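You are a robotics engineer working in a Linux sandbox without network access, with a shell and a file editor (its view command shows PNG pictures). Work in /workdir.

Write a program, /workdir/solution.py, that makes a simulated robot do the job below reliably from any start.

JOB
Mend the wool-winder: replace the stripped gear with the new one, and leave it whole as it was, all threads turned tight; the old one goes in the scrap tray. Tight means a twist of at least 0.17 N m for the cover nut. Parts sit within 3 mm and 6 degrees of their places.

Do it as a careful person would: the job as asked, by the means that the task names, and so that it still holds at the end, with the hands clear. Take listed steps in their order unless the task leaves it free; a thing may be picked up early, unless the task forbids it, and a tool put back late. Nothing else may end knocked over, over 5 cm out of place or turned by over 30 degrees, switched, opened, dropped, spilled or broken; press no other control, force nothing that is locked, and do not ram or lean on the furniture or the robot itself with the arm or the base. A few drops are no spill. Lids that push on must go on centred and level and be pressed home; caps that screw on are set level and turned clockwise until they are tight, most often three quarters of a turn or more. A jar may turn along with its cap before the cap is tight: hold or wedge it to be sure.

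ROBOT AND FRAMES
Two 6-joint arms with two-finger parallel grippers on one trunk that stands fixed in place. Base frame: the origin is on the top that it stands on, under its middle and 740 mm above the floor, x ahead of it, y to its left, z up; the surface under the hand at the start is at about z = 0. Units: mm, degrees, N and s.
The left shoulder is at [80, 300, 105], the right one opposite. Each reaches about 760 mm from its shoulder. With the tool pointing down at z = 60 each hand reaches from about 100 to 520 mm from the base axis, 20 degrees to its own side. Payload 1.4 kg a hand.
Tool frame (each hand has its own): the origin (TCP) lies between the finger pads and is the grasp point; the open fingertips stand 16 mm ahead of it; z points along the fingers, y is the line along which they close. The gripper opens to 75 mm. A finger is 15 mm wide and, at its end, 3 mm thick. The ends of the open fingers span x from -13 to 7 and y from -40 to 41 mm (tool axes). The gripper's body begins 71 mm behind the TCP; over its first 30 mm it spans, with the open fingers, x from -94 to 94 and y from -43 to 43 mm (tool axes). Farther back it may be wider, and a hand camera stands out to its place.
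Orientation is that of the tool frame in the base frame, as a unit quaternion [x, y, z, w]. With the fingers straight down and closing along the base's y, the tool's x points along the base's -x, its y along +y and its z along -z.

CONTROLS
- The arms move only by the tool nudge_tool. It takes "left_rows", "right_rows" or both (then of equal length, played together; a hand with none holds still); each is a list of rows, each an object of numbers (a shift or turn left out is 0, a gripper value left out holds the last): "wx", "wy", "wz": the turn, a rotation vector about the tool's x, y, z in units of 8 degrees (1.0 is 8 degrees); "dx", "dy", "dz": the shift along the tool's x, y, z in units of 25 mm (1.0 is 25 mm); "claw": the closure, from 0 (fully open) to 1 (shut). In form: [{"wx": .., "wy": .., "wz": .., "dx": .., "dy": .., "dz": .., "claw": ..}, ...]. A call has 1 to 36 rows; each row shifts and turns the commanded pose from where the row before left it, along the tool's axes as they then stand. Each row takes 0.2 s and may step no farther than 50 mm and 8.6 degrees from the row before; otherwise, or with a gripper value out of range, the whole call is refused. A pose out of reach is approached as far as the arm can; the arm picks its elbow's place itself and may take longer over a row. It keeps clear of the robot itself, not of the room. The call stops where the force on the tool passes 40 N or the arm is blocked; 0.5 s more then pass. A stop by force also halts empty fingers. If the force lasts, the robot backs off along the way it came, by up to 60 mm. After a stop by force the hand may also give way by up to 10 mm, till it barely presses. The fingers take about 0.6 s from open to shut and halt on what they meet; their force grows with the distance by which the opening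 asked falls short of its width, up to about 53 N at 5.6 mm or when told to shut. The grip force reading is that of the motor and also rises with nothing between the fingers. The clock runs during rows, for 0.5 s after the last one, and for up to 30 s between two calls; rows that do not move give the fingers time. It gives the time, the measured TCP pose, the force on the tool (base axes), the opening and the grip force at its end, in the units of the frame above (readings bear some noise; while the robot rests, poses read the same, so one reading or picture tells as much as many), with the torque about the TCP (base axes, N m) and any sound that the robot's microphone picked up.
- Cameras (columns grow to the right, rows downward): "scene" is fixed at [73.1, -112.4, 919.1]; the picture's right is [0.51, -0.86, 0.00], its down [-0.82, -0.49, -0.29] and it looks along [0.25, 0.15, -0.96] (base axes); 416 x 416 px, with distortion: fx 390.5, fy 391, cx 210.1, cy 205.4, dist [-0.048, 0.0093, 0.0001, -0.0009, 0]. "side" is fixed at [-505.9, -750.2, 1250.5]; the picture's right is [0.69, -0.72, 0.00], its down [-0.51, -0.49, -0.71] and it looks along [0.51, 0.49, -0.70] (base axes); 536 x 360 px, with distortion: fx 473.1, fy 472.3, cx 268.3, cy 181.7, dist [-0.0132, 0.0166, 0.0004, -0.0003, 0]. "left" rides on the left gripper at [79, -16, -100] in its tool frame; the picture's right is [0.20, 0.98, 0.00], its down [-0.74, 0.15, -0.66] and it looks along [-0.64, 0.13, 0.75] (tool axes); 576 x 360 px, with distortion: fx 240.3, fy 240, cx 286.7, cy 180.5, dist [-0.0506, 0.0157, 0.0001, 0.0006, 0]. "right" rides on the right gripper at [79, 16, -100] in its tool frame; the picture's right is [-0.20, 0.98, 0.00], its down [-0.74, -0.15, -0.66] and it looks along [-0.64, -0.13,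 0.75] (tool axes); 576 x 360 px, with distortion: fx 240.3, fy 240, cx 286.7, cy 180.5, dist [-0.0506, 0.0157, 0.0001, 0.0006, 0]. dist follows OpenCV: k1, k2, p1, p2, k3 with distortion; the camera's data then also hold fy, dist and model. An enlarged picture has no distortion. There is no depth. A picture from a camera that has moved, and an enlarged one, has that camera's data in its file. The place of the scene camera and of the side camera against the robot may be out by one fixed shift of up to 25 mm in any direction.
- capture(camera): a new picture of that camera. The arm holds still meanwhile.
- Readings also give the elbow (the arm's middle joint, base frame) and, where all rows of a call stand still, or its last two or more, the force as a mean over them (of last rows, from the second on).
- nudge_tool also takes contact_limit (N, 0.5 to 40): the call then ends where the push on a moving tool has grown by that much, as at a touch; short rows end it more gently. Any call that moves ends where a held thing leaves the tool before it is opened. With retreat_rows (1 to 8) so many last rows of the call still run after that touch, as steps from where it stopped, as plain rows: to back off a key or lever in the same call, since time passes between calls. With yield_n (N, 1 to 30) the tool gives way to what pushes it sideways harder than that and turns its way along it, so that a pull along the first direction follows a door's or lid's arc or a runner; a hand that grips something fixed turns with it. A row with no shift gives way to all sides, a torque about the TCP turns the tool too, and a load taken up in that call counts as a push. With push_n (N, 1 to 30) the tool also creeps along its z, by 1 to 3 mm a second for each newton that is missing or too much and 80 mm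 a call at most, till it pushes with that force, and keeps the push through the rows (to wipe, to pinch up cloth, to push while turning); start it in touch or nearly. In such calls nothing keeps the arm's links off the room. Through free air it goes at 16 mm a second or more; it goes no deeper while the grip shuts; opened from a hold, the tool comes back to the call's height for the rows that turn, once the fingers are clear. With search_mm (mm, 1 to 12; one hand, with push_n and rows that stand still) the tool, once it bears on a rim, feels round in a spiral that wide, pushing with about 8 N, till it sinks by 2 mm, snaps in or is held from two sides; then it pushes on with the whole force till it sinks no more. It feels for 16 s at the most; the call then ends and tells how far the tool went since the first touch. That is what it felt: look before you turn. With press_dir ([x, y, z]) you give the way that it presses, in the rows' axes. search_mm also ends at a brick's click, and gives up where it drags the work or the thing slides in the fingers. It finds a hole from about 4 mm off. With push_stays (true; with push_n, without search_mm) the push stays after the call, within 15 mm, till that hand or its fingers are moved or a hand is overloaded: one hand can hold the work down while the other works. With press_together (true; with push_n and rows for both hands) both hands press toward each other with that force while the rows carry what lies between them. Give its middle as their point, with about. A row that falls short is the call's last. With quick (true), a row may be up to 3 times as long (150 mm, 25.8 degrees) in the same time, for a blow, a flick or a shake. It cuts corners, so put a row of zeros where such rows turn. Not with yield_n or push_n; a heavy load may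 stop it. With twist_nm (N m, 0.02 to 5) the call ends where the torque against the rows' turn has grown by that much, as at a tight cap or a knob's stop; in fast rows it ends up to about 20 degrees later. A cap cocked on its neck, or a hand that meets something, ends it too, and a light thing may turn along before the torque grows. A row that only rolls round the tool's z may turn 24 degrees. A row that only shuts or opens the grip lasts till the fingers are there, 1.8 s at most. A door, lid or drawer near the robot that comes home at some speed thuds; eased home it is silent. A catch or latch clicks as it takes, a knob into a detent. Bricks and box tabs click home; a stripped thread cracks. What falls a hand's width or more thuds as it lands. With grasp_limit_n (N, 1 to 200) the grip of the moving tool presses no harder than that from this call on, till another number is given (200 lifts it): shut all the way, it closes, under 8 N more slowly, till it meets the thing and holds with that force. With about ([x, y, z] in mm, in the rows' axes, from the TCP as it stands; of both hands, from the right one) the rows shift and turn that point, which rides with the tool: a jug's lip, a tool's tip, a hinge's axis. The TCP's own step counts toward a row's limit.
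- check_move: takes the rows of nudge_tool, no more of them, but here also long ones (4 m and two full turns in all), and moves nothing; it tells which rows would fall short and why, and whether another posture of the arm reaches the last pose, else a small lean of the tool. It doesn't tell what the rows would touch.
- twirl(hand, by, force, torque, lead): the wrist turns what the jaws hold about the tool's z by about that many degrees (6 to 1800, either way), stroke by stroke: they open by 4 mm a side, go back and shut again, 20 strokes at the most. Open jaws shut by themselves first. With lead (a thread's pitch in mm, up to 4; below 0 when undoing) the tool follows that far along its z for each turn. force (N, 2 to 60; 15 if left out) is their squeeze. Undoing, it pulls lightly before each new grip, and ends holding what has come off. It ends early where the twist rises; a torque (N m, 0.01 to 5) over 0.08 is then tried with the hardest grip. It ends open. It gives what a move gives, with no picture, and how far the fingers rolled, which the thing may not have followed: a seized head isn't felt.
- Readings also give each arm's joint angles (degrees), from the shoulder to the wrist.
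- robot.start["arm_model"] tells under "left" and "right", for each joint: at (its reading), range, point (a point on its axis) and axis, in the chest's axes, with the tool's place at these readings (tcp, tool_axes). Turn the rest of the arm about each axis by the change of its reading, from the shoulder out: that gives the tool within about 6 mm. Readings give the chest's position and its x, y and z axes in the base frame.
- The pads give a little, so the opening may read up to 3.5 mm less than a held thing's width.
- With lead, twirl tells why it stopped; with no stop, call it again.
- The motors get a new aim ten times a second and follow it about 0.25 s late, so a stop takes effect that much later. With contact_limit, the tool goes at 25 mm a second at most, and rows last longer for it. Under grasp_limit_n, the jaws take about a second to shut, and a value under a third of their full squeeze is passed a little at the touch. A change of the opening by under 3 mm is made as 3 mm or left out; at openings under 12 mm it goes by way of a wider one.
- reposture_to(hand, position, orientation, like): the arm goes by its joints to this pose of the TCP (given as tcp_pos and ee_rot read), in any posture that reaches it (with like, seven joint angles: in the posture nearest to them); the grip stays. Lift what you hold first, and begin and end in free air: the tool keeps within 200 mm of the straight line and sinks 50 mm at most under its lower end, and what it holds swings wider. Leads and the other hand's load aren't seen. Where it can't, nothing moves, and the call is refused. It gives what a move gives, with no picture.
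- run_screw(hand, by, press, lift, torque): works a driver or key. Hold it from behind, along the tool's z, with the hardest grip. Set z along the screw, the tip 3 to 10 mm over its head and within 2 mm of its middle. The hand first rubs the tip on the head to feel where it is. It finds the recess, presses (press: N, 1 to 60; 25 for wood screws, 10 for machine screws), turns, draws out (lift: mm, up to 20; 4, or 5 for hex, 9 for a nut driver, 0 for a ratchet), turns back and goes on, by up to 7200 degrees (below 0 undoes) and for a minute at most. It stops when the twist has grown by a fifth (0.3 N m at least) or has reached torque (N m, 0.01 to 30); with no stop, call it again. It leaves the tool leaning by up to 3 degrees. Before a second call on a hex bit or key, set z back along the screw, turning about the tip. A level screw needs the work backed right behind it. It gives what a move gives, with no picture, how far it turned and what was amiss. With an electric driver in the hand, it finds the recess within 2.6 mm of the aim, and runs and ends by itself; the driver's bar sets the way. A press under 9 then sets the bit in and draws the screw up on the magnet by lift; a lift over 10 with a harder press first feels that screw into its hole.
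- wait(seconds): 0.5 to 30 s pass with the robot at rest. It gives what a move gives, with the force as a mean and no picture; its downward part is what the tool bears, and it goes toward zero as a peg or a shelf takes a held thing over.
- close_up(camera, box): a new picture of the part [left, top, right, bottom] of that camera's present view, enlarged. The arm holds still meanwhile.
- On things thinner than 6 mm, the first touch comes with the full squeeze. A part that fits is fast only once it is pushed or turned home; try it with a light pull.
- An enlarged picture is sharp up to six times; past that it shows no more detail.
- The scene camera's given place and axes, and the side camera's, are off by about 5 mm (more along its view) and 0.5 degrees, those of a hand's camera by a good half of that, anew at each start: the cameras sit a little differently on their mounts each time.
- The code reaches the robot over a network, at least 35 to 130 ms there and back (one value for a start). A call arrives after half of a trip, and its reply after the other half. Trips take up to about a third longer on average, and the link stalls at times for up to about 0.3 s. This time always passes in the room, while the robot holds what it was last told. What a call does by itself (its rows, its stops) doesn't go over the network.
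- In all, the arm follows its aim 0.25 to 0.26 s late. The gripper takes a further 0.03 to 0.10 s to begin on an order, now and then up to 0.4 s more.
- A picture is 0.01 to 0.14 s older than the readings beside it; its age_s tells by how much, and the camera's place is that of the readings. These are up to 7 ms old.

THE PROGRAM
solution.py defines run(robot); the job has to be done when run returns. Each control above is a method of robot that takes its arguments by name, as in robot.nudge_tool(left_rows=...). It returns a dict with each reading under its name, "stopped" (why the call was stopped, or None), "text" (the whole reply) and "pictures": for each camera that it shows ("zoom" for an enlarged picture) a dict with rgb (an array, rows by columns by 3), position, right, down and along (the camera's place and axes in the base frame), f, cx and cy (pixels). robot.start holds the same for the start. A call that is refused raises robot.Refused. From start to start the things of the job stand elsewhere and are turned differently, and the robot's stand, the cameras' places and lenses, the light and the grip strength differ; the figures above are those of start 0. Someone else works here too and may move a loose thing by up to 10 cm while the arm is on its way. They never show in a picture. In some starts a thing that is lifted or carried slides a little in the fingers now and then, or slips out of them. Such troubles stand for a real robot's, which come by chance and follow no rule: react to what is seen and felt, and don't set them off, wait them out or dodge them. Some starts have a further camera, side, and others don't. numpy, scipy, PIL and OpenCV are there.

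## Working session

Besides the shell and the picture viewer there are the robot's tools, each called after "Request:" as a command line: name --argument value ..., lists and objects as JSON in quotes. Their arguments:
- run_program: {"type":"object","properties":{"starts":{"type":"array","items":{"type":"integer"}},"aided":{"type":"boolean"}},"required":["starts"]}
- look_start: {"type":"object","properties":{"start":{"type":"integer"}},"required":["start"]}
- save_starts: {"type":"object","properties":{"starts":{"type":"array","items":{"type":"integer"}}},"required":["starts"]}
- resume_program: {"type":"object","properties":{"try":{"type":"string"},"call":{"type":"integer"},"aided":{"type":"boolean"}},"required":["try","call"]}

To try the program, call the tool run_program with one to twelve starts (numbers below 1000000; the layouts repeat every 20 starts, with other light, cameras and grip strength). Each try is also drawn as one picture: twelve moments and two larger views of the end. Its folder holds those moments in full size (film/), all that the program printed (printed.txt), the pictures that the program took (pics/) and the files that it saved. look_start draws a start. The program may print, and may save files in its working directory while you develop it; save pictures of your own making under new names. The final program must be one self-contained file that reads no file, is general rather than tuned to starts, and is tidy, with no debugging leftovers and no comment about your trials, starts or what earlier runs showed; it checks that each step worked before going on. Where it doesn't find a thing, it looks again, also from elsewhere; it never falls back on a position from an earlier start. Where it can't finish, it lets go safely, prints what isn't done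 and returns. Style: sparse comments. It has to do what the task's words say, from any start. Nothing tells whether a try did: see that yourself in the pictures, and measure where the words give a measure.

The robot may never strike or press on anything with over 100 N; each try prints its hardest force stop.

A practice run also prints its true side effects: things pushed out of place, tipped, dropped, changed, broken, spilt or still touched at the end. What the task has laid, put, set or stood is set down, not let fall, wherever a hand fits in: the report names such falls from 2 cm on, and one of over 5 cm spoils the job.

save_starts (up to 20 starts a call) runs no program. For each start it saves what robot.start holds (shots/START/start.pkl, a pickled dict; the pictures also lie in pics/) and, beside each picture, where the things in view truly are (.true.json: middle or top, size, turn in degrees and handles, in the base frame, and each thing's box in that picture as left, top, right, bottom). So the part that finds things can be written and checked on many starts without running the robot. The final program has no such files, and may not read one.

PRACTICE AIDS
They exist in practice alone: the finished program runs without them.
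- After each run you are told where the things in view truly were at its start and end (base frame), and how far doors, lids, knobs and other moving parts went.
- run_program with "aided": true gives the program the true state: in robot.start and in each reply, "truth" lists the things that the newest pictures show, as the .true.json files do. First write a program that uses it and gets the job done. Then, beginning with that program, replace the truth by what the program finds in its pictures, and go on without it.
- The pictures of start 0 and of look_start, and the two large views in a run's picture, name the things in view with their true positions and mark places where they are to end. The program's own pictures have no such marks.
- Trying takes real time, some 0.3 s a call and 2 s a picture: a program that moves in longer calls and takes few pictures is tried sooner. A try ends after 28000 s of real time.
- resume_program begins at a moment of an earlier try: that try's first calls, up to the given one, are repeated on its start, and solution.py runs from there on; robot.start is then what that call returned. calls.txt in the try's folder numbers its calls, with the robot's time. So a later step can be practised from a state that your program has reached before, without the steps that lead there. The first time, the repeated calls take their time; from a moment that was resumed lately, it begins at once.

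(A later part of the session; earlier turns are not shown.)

```bash
cd /workdir; cat src/e_arm.py src/f_hand.py
```

```text
# ---------------------------------------------------------------- arms

JOINTS = [0, 1, 3, 4, 5, 6]
STIFFNESS = np.array([375, 375, 375, 22, 15, 15])


def spin(axis, point, degrees):
    R = cv2.Rodrigues(axis * np.radians(degrees))[0]
    return frame(point - R @ point, R)


def downward(p, yaw):
    """The tool pointing down; at yaw 0 it closes along y and its camera is toward -x."""
    return frame(p, turn((0, 0, yaw)) @ np.diag([-1.0, 1, -1]))


def tool_yaw(T):
    return yaw_of(T @ downward((0, 0, 0), 0))


class Chain:
    def __init__(self, model, chest):
        self.axes = unit(np.array(model['axis'], float)[JOINTS])
        self.points = np.array(model['point'], float)[JOINTS] + chest
        self.home, self.limits = np.array(model['at'], float)[JOINTS], np.array(model['range'], float)[JOINTS]
        self.tool = frame(model['tcp'] + chest, Rotation.from_matrix(np.transpose(model['tool_axes'])).as_matrix())

    def forward(self, q):
        T, axes, points = np.eye(4), [], []
        for axis, point, angle in zip(self.axes, self.points, q - self.home):
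            axes.append(T[:3, :3] @ axis)
            points.append(T[:3, :3] @ point + T[:3, 3])
            T = T @ spin(axis, point, angle)
        return T @ self.tool, np.array(axes), np.array(points)

    def solve(self, target, seed=None):
        """The joint angles for a pose, whatever their limits; None if it is out of reach."""
        if seed is None:
            reach = target[:2, 3] - self.points[0, :2]
            azimuth = np.degrees(np.arctan2(reach[1], reach[0]))
            roll = wrap(np.degrees(np.arctan2(-target[0, 1], target[1, 1])) - azimuth)
            seed = self.home + [azimuth * self.axes[0, 2], 0, 10, -10, 0, roll * np.sign(self.axes[5, 2])]
        q = np.array(seed, float)
        for _ in range(25):
            T, axes, points = self.forward(q)
            error = np.r_[target[:3, 3] - T[:3, 3], 150 * cv2.Rodrigues(target[:3, :3] @ T[:3, :3].T)[0][:, 0]]
            if norm(error) < 0.1:
                return q
            J = np.c_[np.cross(axes, T[:3, 3] - points), 150 * axes].T
            step = np.degrees(np.linalg.solve(J.T @ J + 20 * np.eye(6), J.T @ error))
            q += step * min(1, 25 / np.abs(step).max())
        return None

    def slack(self, q):
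        return float(np.minimum(q - self.limits[:, 0], self.limits[:, 1] - q).min())

    def bent(self, read, q, errors):
        """Where the tool is when it reads so. errors: 6 joint offsets, 3 sags, the tilt and height of the foot."""
        _, axes, points = self.forward(q)
        angles = errors[:6].copy()
        angles[1:4] += errors[6:9] * norm((points[5] - points[1:4])[:, :2], axis=1) / 300
        T = frame(points[0] + (0, 0, errors[11]), turn((errors[9], errors[10], 0))) @ frame(-points[0])
        for axis, point, angle in zip(axes, points, angles):
            T = T @ spin(axis, point, angle)
        return T @ read


class Belief:
    """A Kalman filter over both arms' errors, their cameras' seats and the winder's place on the board."""

    ARM = np.array([0.9, 0.6, 0.6, 2.2, 2.0, 2.2, 0.6, 0.6, 0.8, 0.3, 0.7, 2.0])
    SEAT = np.array([0.25, 0.2, 0.5, 0.3, 0.3, 0.3])
    NOISE = np.array([0.4, 0.4, 0.25, 0.08, 0.08, 0.1])

    def __init__(self):
        self.x = np.zeros(39)
        self.P = np.diag(np.r_[self.ARM, self.SEAT, self.ARM, self.SEAT, 50, 50, 10] ** 2)
        self.play = {}

    def winder(self, x=None):
        x = self.x if x is None else x
        return flat(x[36], x[37], 0, x[38])

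    def loosen(self, mm, degrees):
        self.P[36:, 36:] += np.diag([mm, mm, degrees]) ** 2

    def set_winder(self, T):
        self.x[36:] = T[0, 3], T[1, 3], yaw_of(T)
        self.loosen(30, 10)

    def tool(self, arm, read, q, x=None):
        x = self.x if x is None else x
        return frame(self.play.get(arm.name, 0)) @ arm.chain.bent(read, q, x[arm.slot:arm.slot + 12])

    def seat(self, arm, x=None):
        x = self.x if x is None else x
        return twist(x[arm.slot + 12:arm.slot + 18]) @ arm.camera_seat

    def update(self, arm, fit, centre):
        """Take in a sighting of the winder. What stays unexplained counts as play, till the next one."""
        pivot, first = frame(centre), arm.name not in self.play
        self.play[arm.name] = np.zeros(3)

        def miss(x):
            seen = self.tool(arm, arm.read, arm.q, x) @ self.seat(arm, x) @ fit.T
            return untwist(inv(self.winder(x) @ pivot) @ seen @ pivot)

        joints = np.arange(arm.slot, arm.slot + 6)
        self.P[joints, joints] += 0.015 ** 2
        gap = miss(self.x)
        H = np.array([miss(self.x + 0.01 * e) - gap for e in np.eye(39)]).T / 0.01
        noise = 2 * inv(fit.info) + np.diag(self.NOISE ** 2)
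        if not first and gap @ np.linalg.solve(H @ self.P @ H.T + noise, gap) > 40:
            self.loosen(10, 5)
        S = H @ self.P @ H.T + noise
        if gap @ np.linalg.solve(S, gap) > 40:
            S += 10 * noise
        gain = self.P @ H.T @ inv(S)
        self.x -= gain @ gap
        self.P -= gain @ S @ gain.T
        self.play[arm.name] = -self.winder()[:3, :3] @ (self.NOISE ** 2 * np.linalg.solve(noise, miss(self.x)))[:3]
        say('   winder', arm.name, '%.2f' % fit.match, fit.count, gap, 'play', self.play[arm.name], brief(self.winder()))


class Setback(Exception):
    """A step didn't work as planned."""


class Arm:
    """Takes and gives poses as the tool truly stands, so far as the belief knows it."""

    def __init__(self, robot, belief, name):
        self.robot, self.belief, self.name, self.slot = robot, belief, name, 18 * (name == 'right')
        self.chain = Chain(robot.start['arm_model'][name], np.array(robot.start['chest position']))
        self.foot = self.chain.points[0, :2]
        self.other, self.held, self.gripped, self.strain, self.heard = None, None, 0.0, None, ''
        self.note(robot.start)
        self.lens = View(robot.start['pictures'][name])
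        self.mount = self.camera_seat = inv(self.read) @ self.lens.T

    def note(self, reply):
        mine = {key[len(self.name) + 1:]: value for key, value in reply.items() if key.startswith(self.name + '_')}
        self.read = frame(mine['tcp_pos'], Rotation.from_quat(mine['ee_rot']).as_matrix())
        self.q, self.width = np.array(mine['joint angles'])[JOINTS], mine['grip_width']
        self.force, self.torque = np.array(mine.get('mean force', mine['force'])), np.array(mine['wrist_torque'])
        self.stopped = reply['stopped']
        self.heard += reply.get('heard') or ''
        if f'{self.name} hand' in (self.stopped or ''):
            self.strain = None

    def emptied(self):
        return self.held is not None and self.width < self.gripped - 4.5

    def pose(self):
        return self.belief.tool(self, self.read, self.q)

    def camera(self):
        return self.pose() @ self.belief.seat(self)

    def skin(self):
        return put(self.pose(), hand_skin(round(self.width)))

    def lowest(self, T, load=None):
        """The least height of the hand at a pose, and of a part that it holds."""
        points = [solid.points for solid in hand_solids(round(self.width))]
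        return put(T, np.vstack(points + ([put(load.T, load.skin)] if load else [])))[:, 2].min()

    def azimuth(self, p):
        return float(np.degrees(np.arctan2(p[1] - self.foot[1], p[0] - self.foot[0])))

    def off_shoulder(self, T, width):
        """How far the hand and its camera keep from the arm's own shoulder at a pose."""
        shoulder = put(inv(T) @ flat(*self.foot, 118, self.azimuth(put(T, (-44, 0, -150)))), (12, 0, 0))
        body = np.maximum(np.abs(shoulder - (-27, 0, -80)) - (17, width / 2, 6), 0)
        return min(norm(body) - 84, norm(shoulder - self.mount[:3, 3]) - 75)

    def slack(self, T, width):
        """How far, at a pose, the joints keep from their limits and the hand from the shoulder."""
        q, offsets = self.chain.solve(T), self.belief.x[self.slot:self.slot + 6]
        return -1.0 if q is None else min(self.chain.slack(q - offsets), self.off_shoulder(T, width))

    def leaned(self, T):
        """The pose, leaning outward as far as it has to for the wrist to get there."""
        outward = turn((0, 0, self.azimuth(T[:3, 3])))[:, 1]
        for lean in range(0, 60, 3):
            leaning = frame(T[:3, 3], turn(-lean * outward) @ T[:3, :3])
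            q = self.chain.solve(leaning)
            if q is not None and q[3] - self.belief.x[self.slot + 3] < self.chain.limits[3, 1] - 3:
                return leaning
        return T

    def line(self, A, B, mm=30.0, degrees=8.0):
        """Poses from A to B, swinging round the arm's foot and rolling the way that the wrist can."""
        def numbers(T):
            tilt = unit(np.cross((0, 0, -1), T[:3, 2])) * (180 - tilt_of(T))
            yaw = tool_yaw(frame(R=turn(-tilt)) @ T)
            azimuth = self.azimuth(T[:3, 3])
            return np.r_[azimuth, norm(T[:2, 3] - self.foot), T[2, 3], tilt[:2], azimuth + wrap(yaw - azimuth)]

        def pose(azimuth, radius, z, tilt_x, tilt_y, yaw):
            return frame(put(flat(*self.foot, z, azimuth), (radius, 0, 0)),
                         turn((tilt_x, tilt_y, 0)) @ downward((0, 0, 0), yaw)[:3, :3])

        a, b = numbers(A), numbers(B)
        count = int(max(norm((B - A)[:3, 3]) / mm, norm((b - a)[3:]) / degrees)) + 2
        steps = np.r_[0.5, np.ones(count - 2), 0.5]
        return [pose(*v) for v in a + np.outer(np.cumsum(steps) / steps.sum(), b - a)]

    def through(self, corners):
        return [T for A, B in zip(corners, corners[1:]) if norm(untwist(inv(A) @ B)) > 0.1 for T in self.line(A, B)]

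    def reading_for(self, T, q):
        read = T
        for _ in range(2):
            q = self.chain.solve(read, q)
            if q is None:
                raise Setback('a pose is out of reach')
            read = read @ inv(self.belief.tool(self, read, q)) @ T
        return read, q

    def bearing(self, T, force, at=(0, 0, 0)):
        """Where to aim the soft joints so that the tool, held at T, bears with this force at a point of its own."""
        q = self.chain.solve(T, self.q)
        reached, axes, points = self.chain.forward(q)
        torques = np.cross(axes, put(T, at) - points) @ force / 1000
        return self.chain.forward(q + np.degrees(torques / STIFFNESS))[0] @ inv(reached) @ T

    def nudge(self, rows, **options):
        for first in range(0, len(rows), 36):
            reply = self.robot.nudge_tool(**{self.name + '_rows': rows[first:first + 36]}, **options)
            self.note(reply)
            self.other.note(reply)
            if self.emptied():
                raise Setback(f'the {self.held.name} has slipped out')
            if self.stopped:
                return False
        return True

    def rows(self, poses, aim=None, split=True):
        """Rows through the poses, from where the tool is or else from where it was last aimed."""
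        last, q = (self.read, self.q) if aim is None else self.reading_for(aim, self.q)
        rows = []
        for T in poses:
            read, q = self.reading_for(T, q)
            step = untwist(inv(last) @ read) / (25, 25, 25, 8, 8, 8)
            count = int(split * max(norm(step[:3]) / 1.95, norm(step[3:]) / 1.07)) + 1
            rows += [dict(zip(('dx', 'dy', 'dz', 'wx', 'wy', 'wz'), map(float, step / count)))] * count
            last = read
        return rows

    def follow(self, poses, aim=None, **options):
        return self.nudge(self.rows(poses, aim), **options)

    def go(self, T, mm=30.0, aim=None, **options):
        return self.follow(self.line(self.pose() if aim is None else aim, T, mm), aim, **options)

    def bear(self, T, force, at=(0, 0, 0)):
        """Pull up, or with a force below 0 push down, keeping the pose T."""
        goal, aim = self.bearing(T, np.array([0.0, 0, force]), at), self.strain and self.strain[1]
        self.strain = T, goal
        self.go(goal, 1.5, aim)
        say('   bear', self.name, force, (self.pose() - T)[:3, 3], turn_of(self.pose() @ inv(T)), self.force, self.width)

    def relax(self):
        if self.strain:
            (T, aim), self.strain = self.strain, None
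            self.go(T, 1.5, aim)

    def lower(self, T, beyond):
        """Go down toward a pose, or that far beyond it, till something is met; gives the height over it."""
        height = np.inf
        for _ in range(4):
            met = not self.go(raised(T, -beyond), 1.2, contact_limit=5)
            height, before = (self.pose() - T)[2, 3], height
            say('   lower', (self.pose() - T)[:3, 3], turn_of(self.pose() @ inv(T)), self.force, met)
            if not met or height < 1 or before - height < 1:
                break
        return height

    def settle(self, T, within=0.4, tries=4):
        for _ in range(tries):
            miss = untwist(inv(T) @ self.pose())
            if norm(miss[:2]) < within and abs(miss[2]) < 1.5 and norm(miss[3:]) < 0.6:
                break
            self.follow([T])

    def jaws(self, width, force=200):
        self.nudge([{'claw': float(np.clip(1 - width / 75, 0, 1))}], grasp_limit_n=force)

    def look(self, spots=(), whole=True):
        """Pictures of the hand's camera: the whole view and an enlarged one of each (point, size) in it."""
        views = [View(self.robot.capture(camera=self.name)['pictures'][self.name])] if whole else []
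        back, size = inv(self.camera()), self.lens.size
        for point, mm in spots:
            P = put(back, point)
            uv = self.lens.project(P)
            if P[2] > 30 and self.lens.inside(uv, -20):
                half = size * np.clip(mm * self.lens.f / P[2] / size[1], 1 / 6, 0.7) / 2
                uv = np.clip(uv, half, size - half)
                box = [int(v) for v in np.r_[uv - half, uv + half]]
                views.append(View(self.robot.close_up(camera=self.name, box=box)['pictures']['zoom']))
        if views:
            self.read = views[-1].T @ inv(self.mount)
        return views

    def find_fingertips(self):
        """The camera's true seat, from the open fingertips in its view."""
        tool = self.pose()
        views = self.look([(put(tool, (0, side * self.width / 2, 6)), 50) for side in (-1, 1)])
        fit = Fit(views, fingertips(self.width), inv(self.camera_seat), [3, 3, 3, 0.3, 0.3, 0.3], (), (0, 0, 10))
        say('tips', '%.2f %.2f' % (fit.match_of(fit.solid == 0), fit.match_of(fit.solid == 1)), inv(fit.T)[:3, 3])
        found = min(fit.match_of(fit.solid == side) for side in (0, 1)) > 0.65
        if found:
            self.camera_seat = inv(fit.T)
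        return found
```

```bash
cd /workdir; cat src/g_bench.py
```

```text
# ---------------------------------------------------------------- the bench

class Part:
    """T is its pose in the frame of its holder: the winder, an arm or, with None, the bench.

    holds: the heights and widths at which it can be gripped, the usual one first. It goes onto a peg that ends
    at the height peg, and looks the same after a turn by period. It counts as lost till it is seen to rest well.
    """

    def __init__(self, name, solids, seat=np.eye(4), holds=((0, 0),), peg=0.0, period=360):
        self.name, self.solids, self.seat, self.holds, self.width = name, solids, seat, holds, holds[0][1]
        self.peg, self.period, self.holder, self.T, self.lost, self.fast = peg, period, 'winder', seat, False, False
        self.skin, self.hulls = skin_of(solids), [planes_of(solid.points) for solid in solids]
        self.height, self.half = self.skin[:, 2].max(), np.abs(self.skin[:, :2]).max(0)
        self.long, self.look = self.half[0] > 2 * self.half[1], solids[0].look
        self.yaws = (90, 270) if self.long else range(0, 360, 10)
        plain = [solid for solid in solids if solid.look == self.look]
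        self.chunks, body = [chunk for solid in plain for chunk in solid.chunks], skin_of(plain)
        inner, top = (0.85 * body + 0.15 * body.mean(0))[::len(body) // 50 + 1], body[0, 2]
        self.marks = [(self.look, True, inner), (self.look, False, outline(*self.half + 6 + top / 2, top / 2, 24))]
        self.marks += [('black', True, outline(3, 12, 16, 12) + (HANDLE_X, 0, 0))] * int(self.long)

    def grasp(self, yaw, pitch=0, height=None):
        at = flat(HANDLE_X * self.long, 0, self.holds[0][0] if height is None else height, yaw)
        return at @ frame(R=turn((0, pitch, 0))) @ downward((0, 0, 10), 0)

    def standoff(self, grasp):
        """How far back from a grasp the fingertips are clear of the part."""
        return max(26, 24 - put(inv(grasp), self.skin)[:, 2].min())


class Bench:
    """Where everything is, and the looks that keep it known."""

    def __init__(self, robot):
        self.robot, self.belief = robot, Belief()
        self.left, self.right = self.arms = [Arm(robot, self.belief, name) for name in ('left', 'right')]
        self.left.other, self.right.other = self.right, self.left
        self.base, self.tray = Part('base', BASE), Part('scrap tray', TRAY)
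        self.cover = Part('cover', COVER, flat(np.mean(STUD_X), 0, COVER_FOOT), [(12.5, 9.5)], HUB_TOP)
        self.nuts = [Part('cover nut', NUT, flat(x, 0, NUT_FOOT), [(11, 24), (7, 24)], STUD_TOP, 36) for x in STUD_X]
        self.wheel = Part('hand wheel', WHEEL, flat(DRIVE_X, 0, 46.4), [(7.5, 53.5)], HUB_TOP)
        self.cone = Part('cone', CONE, flat(SPINDLE_X, 0, 46.4), [(38, 30)], HUB_TOP)
        self.old, self.new = (Part(name, solids, flat(IDLER_X, 0, 20, 7.5), [(17.6, 15.5), (8, 35)], PIN_TOP, 15)
                              for name, solids in (('stripped gear', OLD_GEAR), ('new gear', NEW_GEAR)))
        self.parts = [self.base, self.cover, *self.nuts, self.wheel, self.cone, self.old, self.new, self.tray]
        self.new.holder = self.tray.holder = None
        self.board, self.leeway = flat(0, 0, -999), 0

    def pose_of(self, part):
        if part.holder is None:
            return part.T
        return (self.belief.winder() if part.holder == 'winder' else part.holder.pose()) @ part.T

    def middle_of(self, part):
        return put(self.pose_of(part), (0, 0, part.height / 2))

    def assign(self, part, holder, T=None):
        """Note the part's holder, and its pose in the base frame if that has changed."""
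        T = self.pose_of(part) if T is None else T
        for arm in self.arms:
            arm.held = part if arm is holder else None if arm.held is part else arm.held
        part.holder, part.T = holder, np.eye(4)
        part.T = inv(self.pose_of(part)) @ T

    def off_seat(self, part):
        """How far a part is beside its seat and over it, and how much it leans."""
        T = inv(self.belief.winder() @ part.seat) @ self.pose_of(part)
        beside = norm(T[:2, 3]) + part.long * part.half[0] * abs(T[1, 0])
        return beside, T[2, 3], tilt_of(T)

    def seated(self, part):
        beside, over, lean = self.off_seat(part)
        say('   seat %.1f %.1f %.1f' % (beside, over, lean))
        return max(beside, over) < 2.8 and lean < 4

    def on_peg(self, part):
        beside, over, lean = self.off_seat(part)
        return beside < 6 and lean < 12 and part.seat[2, 3] + over < part.peg - 0.5

    def in_tray(self, part):
        T = inv(self.tray.T) @ self.pose_of(part)
        return part.holder is None and (np.abs(put(T, part.skin)) < (50, 42.5, 30)).all()

    def on_board(self, points):
        return (np.abs(put(inv(self.board), points)[..., :2]) < (372, 142)).all(-1)

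    def obstacles(self, arm, skip=(), other_hand=True):
        points = [put(self.pose_of(part), part.skin) for part in self.parts
                  if part not in skip and part.holder is not arm]
        points += [arm.other.skin()] * other_hand
        return np.vstack(points + [put(self.board, LEAFLET + (0, self.leeway, 0))])

    @staticmethod
    def clearance(points, poses, width, load=None, most=20.0):
        """How near the hand, and a part that it holds, comes to the points."""
        hulls, least = [solid.pieces[0] for solid in hand_solids(round(width))], most
        for T in poses:
            local = (points - T[:3, 3]) @ T[:3, :3]
            near = local[local[:, 2] < 16 + most]
            near = near[(np.abs(near[:, :2]) < (100 + most, 70 + most)).all(1)]
            least = min(least, gap_to(hulls, near))
            if load:
                near = put(inv(load.T), local)
                least = min(least, gap_to(load.hulls, near[near[:, 2] > -most]))
        return least

    def screens(self, camera, parts):
        """All that may hide the parts from a camera, in that camera's frame."""
        back = inv(camera)
        found = [(solid, back @ self.pose_of(part)) for part in self.parts if part not in parts
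                 for solid in part.solids]
        return found + [(solid, back @ arm.pose()) for arm in self.arms for solid in finger_solids(round(arm.width))]

    def fit_winder(self, arm, rough=False):
        """The winder's fit in the hand's camera or None, the point where it is surest, and the whole view."""
        winder = self.belief.winder()
        parts = [part for part in self.parts if part.holder == 'winder']
        solids = [(solid, part.T) for part in parts for solid in part.solids]
        centre = np.clip(put(inv(winder), arm.pose()[:3, 3]), (-110, -40, 40), (110, 40, 40))
        views = arm.look([(put(winder, (x, 0, 30)), 100) for x in (-95, -10, 85)])
        screens, fits = self.screens(arm.camera(), parts), []
        for span in (0, 20, 130)[rough:]:
            guess = inv(arm.camera()) @ winder
            if span:
                found, _ = search(views[0], arm.camera(), MARKS['base'], 0, winder[:2, 3], (span, span),
                                  yaw_of(winder) + np.linspace(-1, 1, 13) * (6 + span / 4), 3 + span / 20)
                guess = Fit(views[:1], solids, inv(arm.camera()) @ found, [10, 10, 10, 5, 5, 5], screens, centre,
                            (16, 8, 3)).T
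            fits.append(Fit(views, solids, guess, [3, 3, 3, 1, 1, 1], screens, centre, (5, 2, 1)))
            if fits[-1].match > 0.6:
                break
        fit = max(fits, key=lambda fit: fit.match + 0.03 * (fit is fits[0]))
        say('   winder tries' * (len(fits) > 1), ['%.2f' % f.match for f in fits], fit.count, skip=len(fits) < 2)
        good = fit.count > 150 and (fit.match > 0.45 or fit.match > 0.3 and fit.match_of(fit.outline) > 0.65)
        return fit if good else None, centre, views[0]

    def sight_winder(self, arm, rough=False):
        """Bring the belief up to date from the hand's camera; False if that doesn't show the winder."""
        fit, centre, view = self.fit_winder(arm, rough)
        if fit:
            self.belief.update(arm, fit, centre)
            self.look_round(arm, view)
        return fit is not None

    def sight(self, arm, part, sigma=(3, 3, 3, 0.7, 0.7, 5)):
        """Bring a part's pose up to date from enlarged views; False if it isn't near where it was thought."""
        T, middle = self.pose_of(part), part.height / 2
        spots = [(x, 0, 5) for x in (-80, 0, 80)] if part.long else [(0, 0, middle)]
        views = arm.look([(put(T, spot), 10 + 2 * np.hypot(part.half[1], middle)) for spot in spots], False)
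        solids, screens = [(solid, np.eye(4)) for solid in part.solids], self.screens(arm.camera(), [part])
        intact, phases = 0.72 if part is self.old else 1, [0]
        if part.period < 360:
            phases += [-part.period / 3, part.period / 3]
        elif part is self.wheel and part.lost:
            phases = range(0, 360, 20)

        def best(offsets, sigma, reaches):
            guesses = [inv(arm.camera()) @ T @ twist(v) @ flat(0, 0, 0, yaw) for v, yaw in product(offsets, phases)]
            fits = [Fit(views, solids, guess, sigma, screens, (0, 0, middle), reaches[first:])
                    for guess, first in product(guesses, range(1 + part.long))]
            return max(fits, key=lambda fit: fit.match + 0.03 * (fit is fits[0]))

        fit = best(np.zeros((1, 6)), sigma, (4, 1.8, 0.8))
        if fit.match < 0.66 * intact:
            offsets = 4 * np.vstack([np.eye(6)[:4], -np.eye(6)[:4]])
            wide = best(offsets, np.maximum(sigma, (4, 4, 3, 3, 3, 4)), (6, 2.5, 0.8))
            say('   wide %.2f %.2f' % (fit.match, wide.match))
            fit = wide if wide.match > fit.match + 0.1 else fit
        say('   sight', self.robot.n, part.name, '%.2f' % fit.match, fit.count, untwist(inv(T) @ arm.camera() @ fit.T), brief(arm.camera() @ fit.T))
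        keep_fit(self, arm, part, fit)
        seen = fit.match > 0.45 * intact and fit.count > 15
        if seen:
            self.assign(part, part.holder, arm.camera() @ fit.T)
        return seen

    def marks_near(self, arm, part, view, span):
        yaws = yaw_of(part.T) + (np.linspace(-1, 1, 13) * (6 + span / 3) if part.long else np.zeros(1))
        return search(view, arm.camera(), part.marks, BOARD_TOP * self.on_board(part.T[:3, 3]), part.T[:2, 3],
                      (span, span), yaws, 4, self.screens(arm.camera(), [part]))

    def spot(self, arm, part, view, span):
        """Seek a loose part in the hand's view, that far round its last place."""
        last, (found, score) = part.T, self.marks_near(arm, part, view, span)
        say('   spot', part.name, span, '%.2f' % score, brief(found), 'was', brief(last))
        guesses = [found, last] if norm((found - last)[:2, 3]) < 10 else [found]
        if part.long:
            guesses = guesses[::-1] + [found @ flat(0, 0, 0, yaw) for yaw in (-8, 8, -16, 16)]
        for guess in guesses if score > 0.22 else []:
            part.T = guess
            if self.sight(arm, part, (5, 5, 5, 1, 1, 8)):
                return True
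        part.T = last
        return False

    def look_round(self, arm, view):
        """Seek anew the loose parts that the view ought to show and doesn't."""
        for part in self.parts:
            if part.holder is None and not part.lost and part is not self.tray:
                P = put(inv(arm.camera()) @ part.T, [(0, 0, part.height / 2)])
                if (P[0, 2] > 50 and view.inside(view.project(P), 25)[0]
                        and not any(hidden(solid, inv(T)[:3, 3], put(inv(T), P), 8)[0]
                                    for solid, T in self.screens(arm.camera(), [part]))
                        and self.marks_near(arm, part, view, 8)[1] < 0.2):
                    self.spot(arm, part, view, 120)

    def sheet(self, view, camera, part, point):
        """A view made ready for seeking a part's shape. Pale parts have much the colour of the table."""
        colours = colour_map(view, part.look, self.screens(camera, [part]))
        if part.look in ('cream', 'white', 'metal'):
            rays = view.rays(np.indices(view.size).T.reshape(-1, 2)) @ camera[:3, :3].T
            spots = camera[:3, 3] + rays * (BOARD_TOP - camera[2, 3]) / np.minimum(rays[:, 2:], -0.01)
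            colours[~self.on_board(spots).reshape(colours.shape)] = 0.3
        return Sheet(view, camera, colours, point, part.half[1] / 10)
```

```bash
cd /workdir; cat src/h_handling.py
```

```text
# ---------------------------------------------------------------- handling

class Handling(Bench):
    """Ways, grasps and free places, and taking up and setting down."""

    def __init__(self, robot):
        super().__init__(robot)
        self.headroom, self.blocked = 0, []

    def way(self, arm, start, goal):
        """Poses of a way that goes up as little as clears everything, across and down."""
        points = self.obstacles(arm)
        least = max(T[2, 3] + max(0, 24 + self.headroom - arm.lowest(T, arm.held)) for T in (start, goal))
        if not arm.held and norm((goal - start)[:2, 3]) > 60:
            least = max(least, 110)
        for height, aside in product(np.arange(least, 260, 8), (0, 90)):
            ends = []
            for T in (start, goal):
                over = arm.leaned(raised(T, height - T[2, 3]))
                if aside and norm((T - arm.other.pose())[:3, 3]) < 250:
                    ends.append([raised(T, 20), arm.leaned(frame((0, aside * np.sign(arm.foot[1]), 20)) @ over)])
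                else:
                    ends.append([T, over])
            first, last = ends[0][1], ends[1][1]
            across = arm.line(first, last, 12)
            if (min(arm.off_shoulder(T, arm.width) for T in across) > 0
                    and self.clearance(points, across, arm.width, arm.held, 40) > 7 + self.headroom / 2
                    and self.clearance(arm.other.skin(), across[2:-2], arm.width) > 15
                    and all(self.clearance(arm.other.skin() if A is start or A is goal else points, arm.line(A, B, 12),
                                           arm.width, arm.held) > 4 for A, B in ends)):
                if arm.held and not aside and not self.headroom:
                    low = self.sagging(arm, [first] + arm.line(first, last, 20), points, start, goal)
                    return arm.through([start, low[0]]) + low[1:] + arm.through([low[-1], goal])
                return arm.through([start, *ends[0], *ends[1][::-1], goal])
        raise Setback('there is no free way')

    def sagging(self, arm, poses, points, start, goal):
        """The poses of a carry, each as low as is clear, with gentle slopes between them."""
        needs = []
        for T in poses:
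            while (arm.lowest(T, arm.held) > 30 and arm.off_shoulder(raised(T, -6), arm.width) > 8
                   and self.clearance(points, [raised(T, -6)], arm.width, arm.held) > 16):
                T = raised(T, -6)
            needs.append(T[2, 3])
        needs[0], needs[-1] = max(needs[0], start[2, 3]), max(needs[-1], goal[2, 3])
        spots = np.array([T[:2, 3] for T in poses])
        heights = (needs - 0.7 * np.maximum(norm(spots[:, None] - spots, axis=2) - 20, 0)).max(1)
        return [raised(T, z - T[2, 3]) for T, z in zip(poses, heights)]

    def travel(self, arm, goal):
        start = arm.pose()
        near = norm((goal - start)[:2, 3]) < 15 and norm(turn_of(inv(start) @ goal)) < 10
        poses = arm.line(start, goal) if near else self.way(arm, start, goal)
        if not arm.follow([arm.leaned(T) for T in poses[:-1]] + [goal]) or norm((arm.pose() - goal)[:3, 3]) > 12:
            self.headroom = 20
            raise Setback('the hand was stopped on its way')

    def rest(self, arm, inward=False):
        side, (x, y, yaw) = np.sign(arm.foot[1]), (270, 150, -35) if inward else (210, 490, 50)
        self.travel(arm, downward((x, side * y, 150 + 10 * inward), side * yaw))

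    def make_way_for(self, arm):
        if abs(arm.other.pose()[1, 3]) < 470 or arm.other.pose()[2, 3] < 140:
            self.rest(arm.other)

    def viewpoints(self, arm, point, back, z, rolls):
        points = self.obstacles(arm, other_hand=False)
        poses = [downward(put(flat(point[0], point[1], z, yaw), (-back, 0, 0)), yaw)
                 for yaw in arm.azimuth(point) + np.array(rolls)]
        return [T for T in map(arm.leaned, poses) if norm(T[:2, 3] - arm.foot) > 110 and arm.slack(T, arm.width) > 2
                and self.clearance(points, [T], arm.width, arm.held) > 6]

    @staticmethod
    def reaches(arm, T):
        return 100 < norm(T[:2, 3] - arm.foot) < 465

    @staticmethod
    def opening(width):
        return min(75, width + (14 if width < 20 else 20))

    def ease(self, arm, T, width, points):
        """How well the open hand gets to a pose and back from it: 1 with room to spare, below 0 not at all."""
        room = self.clearance(points, [backed(T, mm) for mm in (0, 12, 25)], self.opening(width))
        slack = min(arm.slack(raised(T, mm), self.opening(width)) for mm in (0, 20))
        return min(1, (room - 1.5) / 8, (slack - 2) / 6)

    def easiest(self, arm, part, options):
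        """Of the options, each with the tool's poses that it calls for, those that serve, the best first."""
        points, found = self.obstacles(arm, [part]), []
        for option, poses in options:
            ease = min(self.ease(arm, T, part.width, points) for T in poses)
            roll = max(abs(wrap(tool_yaw(T) - arm.azimuth(T[:3, 3]))) for T in poses)
            if ease > 0:
                found.append((ease - roll / 1000, option))
        if not found:
            part.lost = part.holder is not arm
            raise Setback(f'the hand has no room at the {part.name}')
        return [option for _, option in sorted(found, key=lambda item: -item[0])]

    def grasps(self, arm, part, places):
        """The grasps, in the part's frame, that serve at all these poses of it."""
        return self.easiest(arm, part, [(grasp, [T @ grasp for T in places]) for grasp in map(part.grasp, part.yaws)])

    def free_places(self, part, near, more, users):
        """Poses where the part stands clear of all else and in the users' reach, the handiest first.

        They lie on the board or, for the parts that show up on wood, on the table just beyond its left end.
        """
        def cells(points):
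            index = np.clip(np.round(points[..., 1::-1] / 4 + (37, 130)), 0, (74, 225)).astype(int)
            return index[..., 0], index[..., 1]

        back, surface, empty = inv(self.board), np.zeros((75, 226), np.uint8), np.ones((75, 226), np.uint8)
        surface[4:-4, 39:-4] = 1
        surface[4:-4, 1:35] = part in (self.wheel, self.cover, *self.nuts)
        for other, T in [(other, self.pose_of(other)) for other in self.parts if other is not part] + list(more):
            empty[cells(put(back @ T, other.skin))] = 0
        inside, free = (4 * cv2.distanceTransform(area, cv2.DIST_L2, 5) for area in (surface, empty))
        spots = np.array([(x, y, -BOARD_TOP * (x < -370)) for x in range(-504, 361, 12) for y in range(-132, 133, 12)])
        radii = np.array([norm(put(self.board, spots)[:, :2] - user.foot, axis=1) for user in users])
        in_reach = ((radii > 170) & (radii < 458)).all(0)
        spots, stretch = spots[in_reach], np.maximum(radii.max(0)[in_reach] - 420, 0)
        rim, found = part.skin[part.skin[:, 2] < 3][::3], []
        wanted = {self.cone: 65, self.cover: 25}.get(part, 40)
        for swing in range(-90, 91, 15) if part.long else [0]:
            yaw = yaw_of(back @ self.pose_of(part)) + swing
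            under = cells(spots[:, None] + rim @ turn((0, 0, yaw)).T)
            room, edge = free[under].min(1), inside[under].min(1)
            cost = norm(put(self.board, spots)[:, :2] - near, axis=1) + 6 * np.maximum(wanted - room, 0)
            cost += 4 * (np.maximum(25 - edge, 0) + stretch) - spots[:, 2] * (40 if part.long else 10) + abs(swing) / 3
            found += [(cost[k], self.board @ flat(*spots[k], yaw)) for k in np.flatnonzero((room > 14) & (edge > 5))]
        return [T for _, T in sorted(found, key=lambda item: item[0])]

    def roomy_place(self, part, near, users, kept):
        """The handiest free place at which each user's hand has room, or None."""
        points = [np.vstack([self.obstacles(arm, [part], False)] + [put(T, other.skin) for other, T in kept])
                  for arm in users]
        may_turn = part.period < 360 or (part.lost and not part.long)

        def handiest(arm, around, T):
            grasp, width = (inv(part.T), arm.gripped) if part.holder is arm else (part.grasp(90), part.width)
            turns = [arm.azimuth(T[:3, 3]) + roll - tool_yaw(T @ grasp) for roll in (0, 70, -70)]
            options = [T @ flat(0, 0, 0, yaw) for yaw in turns] if may_turn else [T]
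            return max(((self.ease(arm, P @ grasp, width, around), P) for P in options), key=lambda item: item[0])

        best, best_ease = None, 0
        for rank, T in enumerate(self.free_places(part, near, kept, users)):
            found = [handiest(arm, around, T) for arm, around in zip(users, points)]
            if min(ease for ease, _ in found) > best_ease:
                best, best_ease = found[0][1], min(ease for ease, _ in found)
            if best_ease > max(0, 0.999 - rank / 100):
                break
        return best

    def parking(self, arm, shared=False):
        """A place for what the arm holds that leaves room for the cover and for passing the gears between the arms."""
        part, kept = arm.held, list(self.blocked)
        if tilt_of(part.T) < 160:
            return self.righting(arm)
        if not shared and part not in (self.old, self.new) and self.new.holder != 'winder':
            place = self.roomy_place(self.new, (250, -40), self.arms, kept)
            kept += [(self.wheel, place)] * (place is not None)
        if self.cover.holder == self.old.holder == 'winder':
            place = self.roomy_place(self.cover, self.belief.winder()[:2, 3], [self.left], kept)
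            kept += [(self.cover, place)] * (place is not None)
        for count in range(len(kept), -1, -1):
            place = self.roomy_place(part, self.pose_of(part)[:2, 3], [arm] + [arm.other] * shared, kept[:count])
            if place is not None:
                return place
        raise Setback(f'there is no room for the {part.name}')

    def righting(self, arm):
        """A place for a part that is held askew: upright if the hand can lean so far, else on its side."""
        part, points, options = arm.held, self.obstacles(arm), []
        for pitch in range(-54, 55, 3):
            T = frame(R=turn((0, pitch, 0))) @ downward((0, 0, 0), 0)
            body, tilt = put(T @ part.T, part.skin), tilt_of(T @ part.T)
            T = frame(-np.r_[body.mean(0)[:2], body[:, 2].min()]) @ T
            if arm.lowest(T) > 2.5:
                options.append((tilt if tilt < 30 else 30 + abs(tilt - 92), T))
        near = arm.foot + 290 * unit(arm.pose()[:2, 3] - arm.foot)
        places = self.free_places(part, near, self.blocked, [arm])[:150:8]
        for (cost, T), place, roll in product(sorted(options, key=lambda item: item[0]), places, (0, 60, -60, 95, -95)):
            tool = flat(*place[:3, 3], arm.azimuth(place[:3, 3]) + roll) @ T
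            outward = (tool @ part.T)[:2, 2] @ unit(place[:2, 3] - arm.foot)
            if ((cost < 30 or outward < 0.2) and self.clearance(points, [tool], arm.width, part) > 14
                    and self.ease(arm, tool, arm.gripped, points) > 0.6):
                say('   righting', cost, roll, brief(tool), 'part tilt %.0f' % tilt_of(tool @ part.T))
                return tool @ part.T
        raise Setback(f'there is no room for the {part.name}')

    def locate(self, arm, part):
        arm.jaws(75)
        for T in self.viewpoints(arm, part.T[:3, 3], 40, 130, (0, 60, -60, 105, -105))[:2]:
            self.travel(arm, T)
            view = arm.look()[0]
            if self.spot(arm, part, view, 16) or self.spot(arm, part, view, 130):
                return self.look_round(arm, view)
        part.lost = True
        raise Setback(f'the {part.name} is not to be seen')

    def approach(self, arm, part, grasp, width):
        """Bring the open fingers round a part, by sight."""
        arm.jaws(self.opening(width))
        for _ in range(2):
            thought = self.pose_of(part)
            self.travel(arm, arm.leaned(backed(thought @ grasp, part.standoff(grasp))))
            if part.lost:
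                self.sight(arm, part, (3, 3, 3, 4, 4, 5))
            elif not (self.sight_winder(arm) if part.holder == 'winder' else self.sight(arm, part)):
                raise Setback(f'the {part.name} is not where it was')
            if norm((self.pose_of(part) - thought)[:3, 3]) < 6:
                break
        T = self.pose_of(part) @ grasp
        self.travel(arm, arm.leaned(backed(T, part.standoff(grasp) - 5)))
        for _ in range(3):
            arm.go(T, 4, contact_limit=8)
            if (arm.pose() - T)[2, 3] < 3:
                break
        else:
            part.lost = True
            raise Setback(f'the hand does not get down to the {part.name}')
        if not arm.stopped:
            arm.settle(T)
        say('   at grasp', untwist(inv(T) @ arm.pose()), arm.force)

    @staticmethod
    def grip(arm, part, width, force):
        arm.jaws(0, force)
        arm.gripped = arm.width
        if abs(arm.width - width) > 3.5:
            say('   width', arm.width)
            part.lost = True
            raise Setback(f'the fingers have missed the {part.name}')

    def seize(self, arm, part, grasp, width=None):
        self.approach(arm, part, grasp, width or part.width)
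        self.grip(arm, part, width or part.width, 40)
        self.assign(part, arm)
        part.T[1, 3] -= put(part.T, grasp[:3, 3])[1]

    def sight_held(self, arm):
        return self.sight(arm, arm.held, (1.2, 1.2, 1.2, 1, 1, 4)) or self.sight(arm, arm.held, (5, 5, 5, 8, 8, 8))

    def check_grip(self, arm):
        if not self.sight_held(arm):
            self.headroom = 20
            raise Setback(f'the {arm.held.name} has shifted in the fingers')

    @staticmethod
    def lift(arm, mm):
        """Raise the hand gently; if something holds it back, it returns."""
        start = arm.pose()
        if any(arm.go(arm.leaned(raised(start, mm)), 2, contact_limit=8) for _ in range(3)):
            return True
        arm.go(start, 2)
        return False

    def pick_up(self, arm, part, place=None):
        """Take a loose part; if it lies too far off, the other arm fetches it first."""
        if not self.reaches(arm, part.T):
            if not self.reaches(arm.other, part.T):
                part.lost = True
                raise Setback(f'the {part.name} is out of reach')
            self.pick_up(arm.other, part)
            self.set_down(arm.other, self.parking(arm.other, True))
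        self.make_way_for(arm)
        self.locate(arm, part)
        if not self.reaches(arm, part.T) and self.reaches(arm.other, part.T):
            raise Setback(f'the {part.name} lies too far off')
        self.seize(arm, part, self.grasps(arm, part, [part.T] + [place] * (place is not None))[0])
        arm.go(raised(arm.pose(), 16))
        self.check_grip(arm)

    def let_go(self, arm, holder):
        part, grasp = arm.held, inv(arm.held.T)
        self.assign(part, holder)
        part.lost, self.blocked = True, []
        arm.jaws(self.opening(arm.gripped))
        arm.go(arm.leaned(backed(arm.pose(), part.standoff(grasp))))

    def set_down(self, arm, place):
        part = arm.held
        self.blocked.append((part, place))
        self.travel(arm, raised(place @ inv(part.T), 18 + self.headroom))
        unsure = not self.sight_held(arm)
        T = place @ inv(part.T)
        self.travel(arm, raised(T, 11 + self.headroom))
        if not -11 < arm.lower(T, 14) < 9 + 15 * unsure:
            raise Setback(f'the {part.name} does not come to stand at its place')
        self.let_go(arm, None)
        if not self.sight(arm, part) or tilt_of(part.T) > 8:
            raise Setback(f'the {part.name} does not stand upright yet')
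        part.lost = False
        tell(self, part.name, cam=arm.name)

    def offer(self, arm, seat):
        """Bring the held part square over its peg, by sight; gives the tool's pose for its seat."""
        part = arm.held
        for height in [HUB_TOP + 12] + [part.peg + 2.5] * 4:
            over = raised(seat, height - seat[2, 3])
            goal = arm.leaned(self.belief.winder() @ over @ inv(part.T))
            self.travel(arm, goal)
            arm.settle(goal, 0.3)
            if not self.sight_winder(arm):
                raise Setback('the winder is not to be seen')
            self.check_grip(arm)
            miss = untwist(inv(self.belief.winder() @ over) @ self.pose_of(part))
            say('   offer', height, miss)
            if height < HUB_TOP + 12 and norm(miss[:2]) + np.radians(abs(miss[5])) * part.half[0] / 2 < 0.7:
                break
        return self.belief.winder() @ seat @ inv(part.T)

    def slip_on(self, arm, seat):
        """Lower the held part onto its peg, anew if it lands on the peg's end; gives the tool's pose for its seat."""
        part = arm.held
        for _ in range(3):
            T = self.offer(arm, seat)
            if arm.lower(T, 2) < part.peg - seat[2, 3] - 1.5:
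                return T
        raise Setback(f'the {part.name} does not go onto its peg')
```

```bash
cd /workdir; cat src/h_seeking.py
```

```text
# ---------------------------------------------------------------- seeking and recovering

class Seeking(Handling):
    """Finding things anew, and putting right what has gone wrong."""

    def __init__(self, robot):
        super().__init__(robot)
        self.scene_shift = None

    def scene(self, inward=False):
        """The scene camera's view with the arms swung out, or in, and that camera's pose."""
        for arm in self.arms:
            self.rest(arm, inward)
        view = View(self.robot.capture(camera='scene')['pictures']['scene'])
        return view, view.T if self.scene_shift is None else self.scene_shift @ view.T

    def survey(self, marks, z, yaws, step, scene=None):
        """Where the scene camera shows the marks. If it hardly does, the arms may be in the way."""
        T, score = search(*(scene or self.scene()), marks, z, self.board[:2, 3], (190, 400), yaws, step)
        say('   survey %.2f' % score, brief(T))
        if score < 0.12:
            second, merit = search(*self.scene(True), marks, z, self.board[:2, 3], (190, 400), yaws, step)
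            return second if merit > score else T
        return T

    def find_winder(self):
        arm = self.left
        for afresh in (False, True):
            if afresh:
                yaws = yaw_of(self.belief.winder()) + np.arange(-60, 61, 10)
                self.belief.set_winder(self.survey(MARKS['base'], 0, yaws, 12))
            self.make_way_for(arm)
            for T in self.viewpoints(arm, self.belief.winder()[:3, 3], 40, 155, (0, 45, -45))[:2]:
                self.travel(arm, T)
                if self.sight_winder(arm, afresh):
                    return
        raise Setback('the winder is not to be seen')

    def seen_on_peg(self, part):
        arm, last, seat = self.left, self.pose_of(part), self.belief.winder() @ part.seat
        if norm((last - seat)[:2, 3]) < 40:
            guess = flat(*seat[:3, 3] + (0, 0, 2), yaw_of(seat if part.long else last))
            self.assign(part, 'winder', guess)
            arm.jaws(75)
            for T in self.viewpoints(arm, seat[:3, 3], 10, seat[2, 3] + part.height + 40, (0, 60, -60, 100, -100))[:2]:
                self.travel(arm, T)
                if self.sight_winder(arm) and self.sight(arm, part, (1.5, 1.5, 4, 2, 2, 4)) and self.on_peg(part):
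                    return True
        self.assign(part, None, last)
        return False

    def twin_at(self, part, point):
        """Whether another part of the same shape is known to be there."""
        return any(norm((self.middle_of(other) - point)[:2]) < 20 for other in self.parts
                   if other is not part and not other.lost and other.holds == part.holds)

    def candidates(self, part, scene):
        """Points where the scene camera shows something like the part, the likeliest first."""
        sheet, found = self.sheet(*scene, part, self.board[:3, 3]), []
        turns = attitudes([0], 20, range(0, 180, 10)) if part.long else attitudes((0, 95), 20)
        for x, y in product(range(-480, 481, 80), range(-170, 151, 80)):
            middle = put(self.board, (x, y, 25))
            score, _, spot = match_shape([sheet], part.chunks, turns, middle, (40, 40, 24), 4, BOARD_TOP, 45)[0]
            if not self.twin_at(part, spot) and min(norm(spot[:2] - arm.foot) for arm in self.arms) > 65:
                found.append((score - max(0, norm(spot[:2] - part.T[:2, 3]) - 150) / 700, spot))
        say('   candidates', [('%.2f' % s, p) for s, p in sorted(found, key=lambda item: -item[0])[:4]])
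        return [spot for _, spot in sorted(found, key=lambda item: -item[0])[:4]]

    def examine(self, part, point):
        """How well the part's shape shows near a point, seen from three sides, its pose there and the arm used."""
        arm = min(self.arms, key=lambda arm: max(norm(point[:2] - arm.foot), 420))
        self.make_way_for(arm)
        arm.jaws(75)
        sheets = []
        for T in (self.viewpoints(arm, point, 55, 135, (0, 85, -85, 45, -45, 110, -110))
                  + self.viewpoints(arm, point, 120, 135, (40, -40, 0)))[:3]:
            self.travel(arm, T)
            views = arm.look([] if part.long else [(point, 80 + np.hypot(2 * part.half[1], part.height))], part.long)
            sheets += [self.sheet(view, arm.camera(), part, point) for view in views]
        keep_sheets(self, part, point, sheets)
        if len(sheets) < 2:
            return 0, part.T, arm
        return *self.likeliest_pose(part, point, sheets), arm

    def likeliest_pose(self, part, point, sheets):
        ground, step = BOARD_TOP * self.on_board(point), part.half[1] / 6
        yaws = yaw_of(part.T) + np.arange(-80, 91, 10) if part.long else [yaw_of(part.T)]
        top = 180 if part in (self.cone, self.old, self.new) else 30 if part.long else 90
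        turns, found = attitudes(range(0, top + 1, 30), 30, yaws), []
        middle = np.r_[point[:2], ground + 36]
        for score, T, spot in match_shape(sheets, part.chunks, turns, middle, (36, 36, 36), step, ground, 60)[:4]:
            for degrees in (12, 8, 5, 3):
                turns = [T[:3, :3] @ turn(degrees * np.array(v))
                         for v in product((0, -1, 1), (0, -1, 1), (0, -0.5, 0.5) if part.long else [0])]
                score, T, spot = match_shape(sheets, part.chunks, turns, spot, (9, 9, 9), step / 2, ground, 60)[0]
            found.append((score, T))
        say('   shapes', [('%.2f' % s, brief(T), '%.0f' % tilt_of(T)) for s, T in found])
        return max(found, key=lambda item: item[0])

    def find(self, part):
        last, tried = part.T, []
        for inward in (False, True):
            for point in self.candidates(part, self.scene(inward)) + [self.middle_of(part)]:
                if all(norm((point - other)[:2]) > 25 for other in tried):
                    tried.append(point)
                    score, T, arm = self.examine(part, point)
                    part.T = T @ self.reversal(part) if part in self.nuts and T[:3, 2] @ last[:3, 2] < 0 else T
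                    if (score > 0.55 and not self.twin_at(part, self.middle_of(part))
                            and (self.sight(arm, part, (3, 3, 3, 4, 4, 5)) or score > 0.9)):
                        return
                    part.T = last
        raise Setback(f'the {part.name} is nowhere to be seen')

    @staticmethod
    def reversal(part):
        return frame((0, 0, part.height), turn((180, 0, 0)))

    def tell_ends(self, arm, part):
        """A nut has much the same shape both ways up, but only its lower end has a hole."""
        T = inv(arm.camera()) @ self.pose_of(part)
        facing = unit(inv(T)[:3, 3] - (0, 0, part.height / 2))[2]
        if part in self.nuts and abs(facing) > 0.4:
            view = arm.look([(self.middle_of(part), 40)])[-1]
            centre, rim = (np.median(view.sample(view.project(put(T, ring(radius, part.height * (facing > 0))))[None]))
                           for radius in (1.2, 6.5))
            say('   ends', facing, centre, rim)
            if (centre < 0.7 * rim) == (facing > 0):
                part.T = part.T @ self.reversal(part)

    def any_grasp(self, part):
        """An arm, a grasp and its width for a part that lies anyhow, as near along its axis as can be; or None."""
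        ground = BOARD_TOP * self.on_board(part.T[:3, 3])
        options = [(abs(pitch), part.grasp(yaw, pitch, height), width)
                   for (height, width), yaw, pitch in product(part.holds, part.yaws, range(-135, 136, 5))]
        if part in self.nuts:
            options += [(150, flat(0, 0, part.height / 2, yaw) @ frame(R=turn((side, 0, 0))) @ downward((0, 0, 10), 0),
                         part.height) for yaw, side in product(part.yaws, (-90, 90))]
        options = [(cost + 0.3 * (180 - tilt_of(part.T @ grasp)) + 20 * abs((part.T @ grasp)[2, 1]), grasp, width)
                   for cost, grasp, width in options if tilt_of(part.T @ grasp) > 126]
        points, found = [self.obstacles(arm, [part], False) for arm in self.arms], []
        for cost, grasp, width in sorted(options, key=lambda item: item[0]):
            if found and cost > min(item[0] for item in found):
                break
            T = part.T @ grasp
            hand = put(T, np.vstack([solid.points for solid in hand_solids(round(self.opening(width)))]))
            if hand[:, 2].min() > ground + 1 and self.clearance(part.skin, [grasp], width + 6) > 0.3:
                for arm, around in zip(self.arms, points):
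                    ease = self.ease(arm, T, width, around) if norm(T[:2, 3] - arm.foot) > 100 else 0
                    if ease > 0:
                        found.append((cost + 10 * (1 - ease) + 2 * (arm is self.right), arm, grasp, width))
        return min(found, key=lambda item: item[0])[1:] if found else None

    def fetch(self, part):
        """Take up a part as it lies and stand it at a free place. If it lies far off, the leaflet is farther still."""
        self.leeway = np.clip(put(inv(self.board) @ part.T, part.skin)[:, 1].max() + 15 - LEAFLET[0, 1], 0, 60)
        found = self.any_grasp(part)
        if found is None and tilt_of(part.T) < 8:
            return
        if found is None:
            raise Setback(f'the hands have no room at the {part.name}')
        arm, grasp, width = found
        say('   fetch', arm.name, 'pitch %.0f' % (180 - tilt_of(grasp)), brief(part.T @ grasp), width)
        self.make_way_for(arm)
        self.seize(arm, part, grasp, width)
        if not self.lift(arm, 20):
            self.let_go(arm, None)
            raise Setback(f'the {part.name} is caught')
        if self.sight_held(arm):
            self.tell_ends(arm, part)
        self.set_down(arm, self.parking(arm))
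        self.tell_ends(arm, part)
        part.lost = tilt_of(part.T) > 90
        if part.lost:
            raise Setback(f'the {part.name} stands upside down')
        if part is self.cone:
            part.T = flat(*part.T[:3, 3], yaw_of(self.belief.winder()))

    def retrieve(self, part):
        """Find a lost part and, unless it is on its peg or scrapped, fetch it."""
        if not self.seen_on_peg(part):
            self.find(part)
            tell(self, part.name)
            if self.on_peg(part):
                self.assign(part, 'winder')
            elif not (part is self.old and self.in_tray(part)):
                self.fetch(part)
        part.lost = False

    def free_hands(self):
        for arm in self.arms:
            part = arm.held
            if arm.emptied():
                T = self.pose_of(part)
                self.assign(part, None, flat(*T[:2, 3], BOARD_TOP, yaw_of(T)))
                part.lost, self.blocked = True, []
            arm.relax()
            if arm.held and self.on_peg(part):
                self.let_go(arm, 'winder')
                continue
            if not arm.held and arm.width > 5:
                arm.jaws(min(75, arm.width + 10))
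            rise = np.clip(150 - arm.pose()[2, 3], 0, 10 if arm.held else 25)
            arm.go(arm.leaned(raised(arm.pose(), rise)), 3, contact_limit=10)
        for arm in self.arms:
            if arm.held:
                self.make_way_for(arm)
                self.set_down(arm, self.parking(arm))

    def recover(self):
        self.free_hands()
        if self.scene_shift is not None:
            self.find_winder()
        for part in self.parts:
            if part.lost:
                self.retrieve(part)
```

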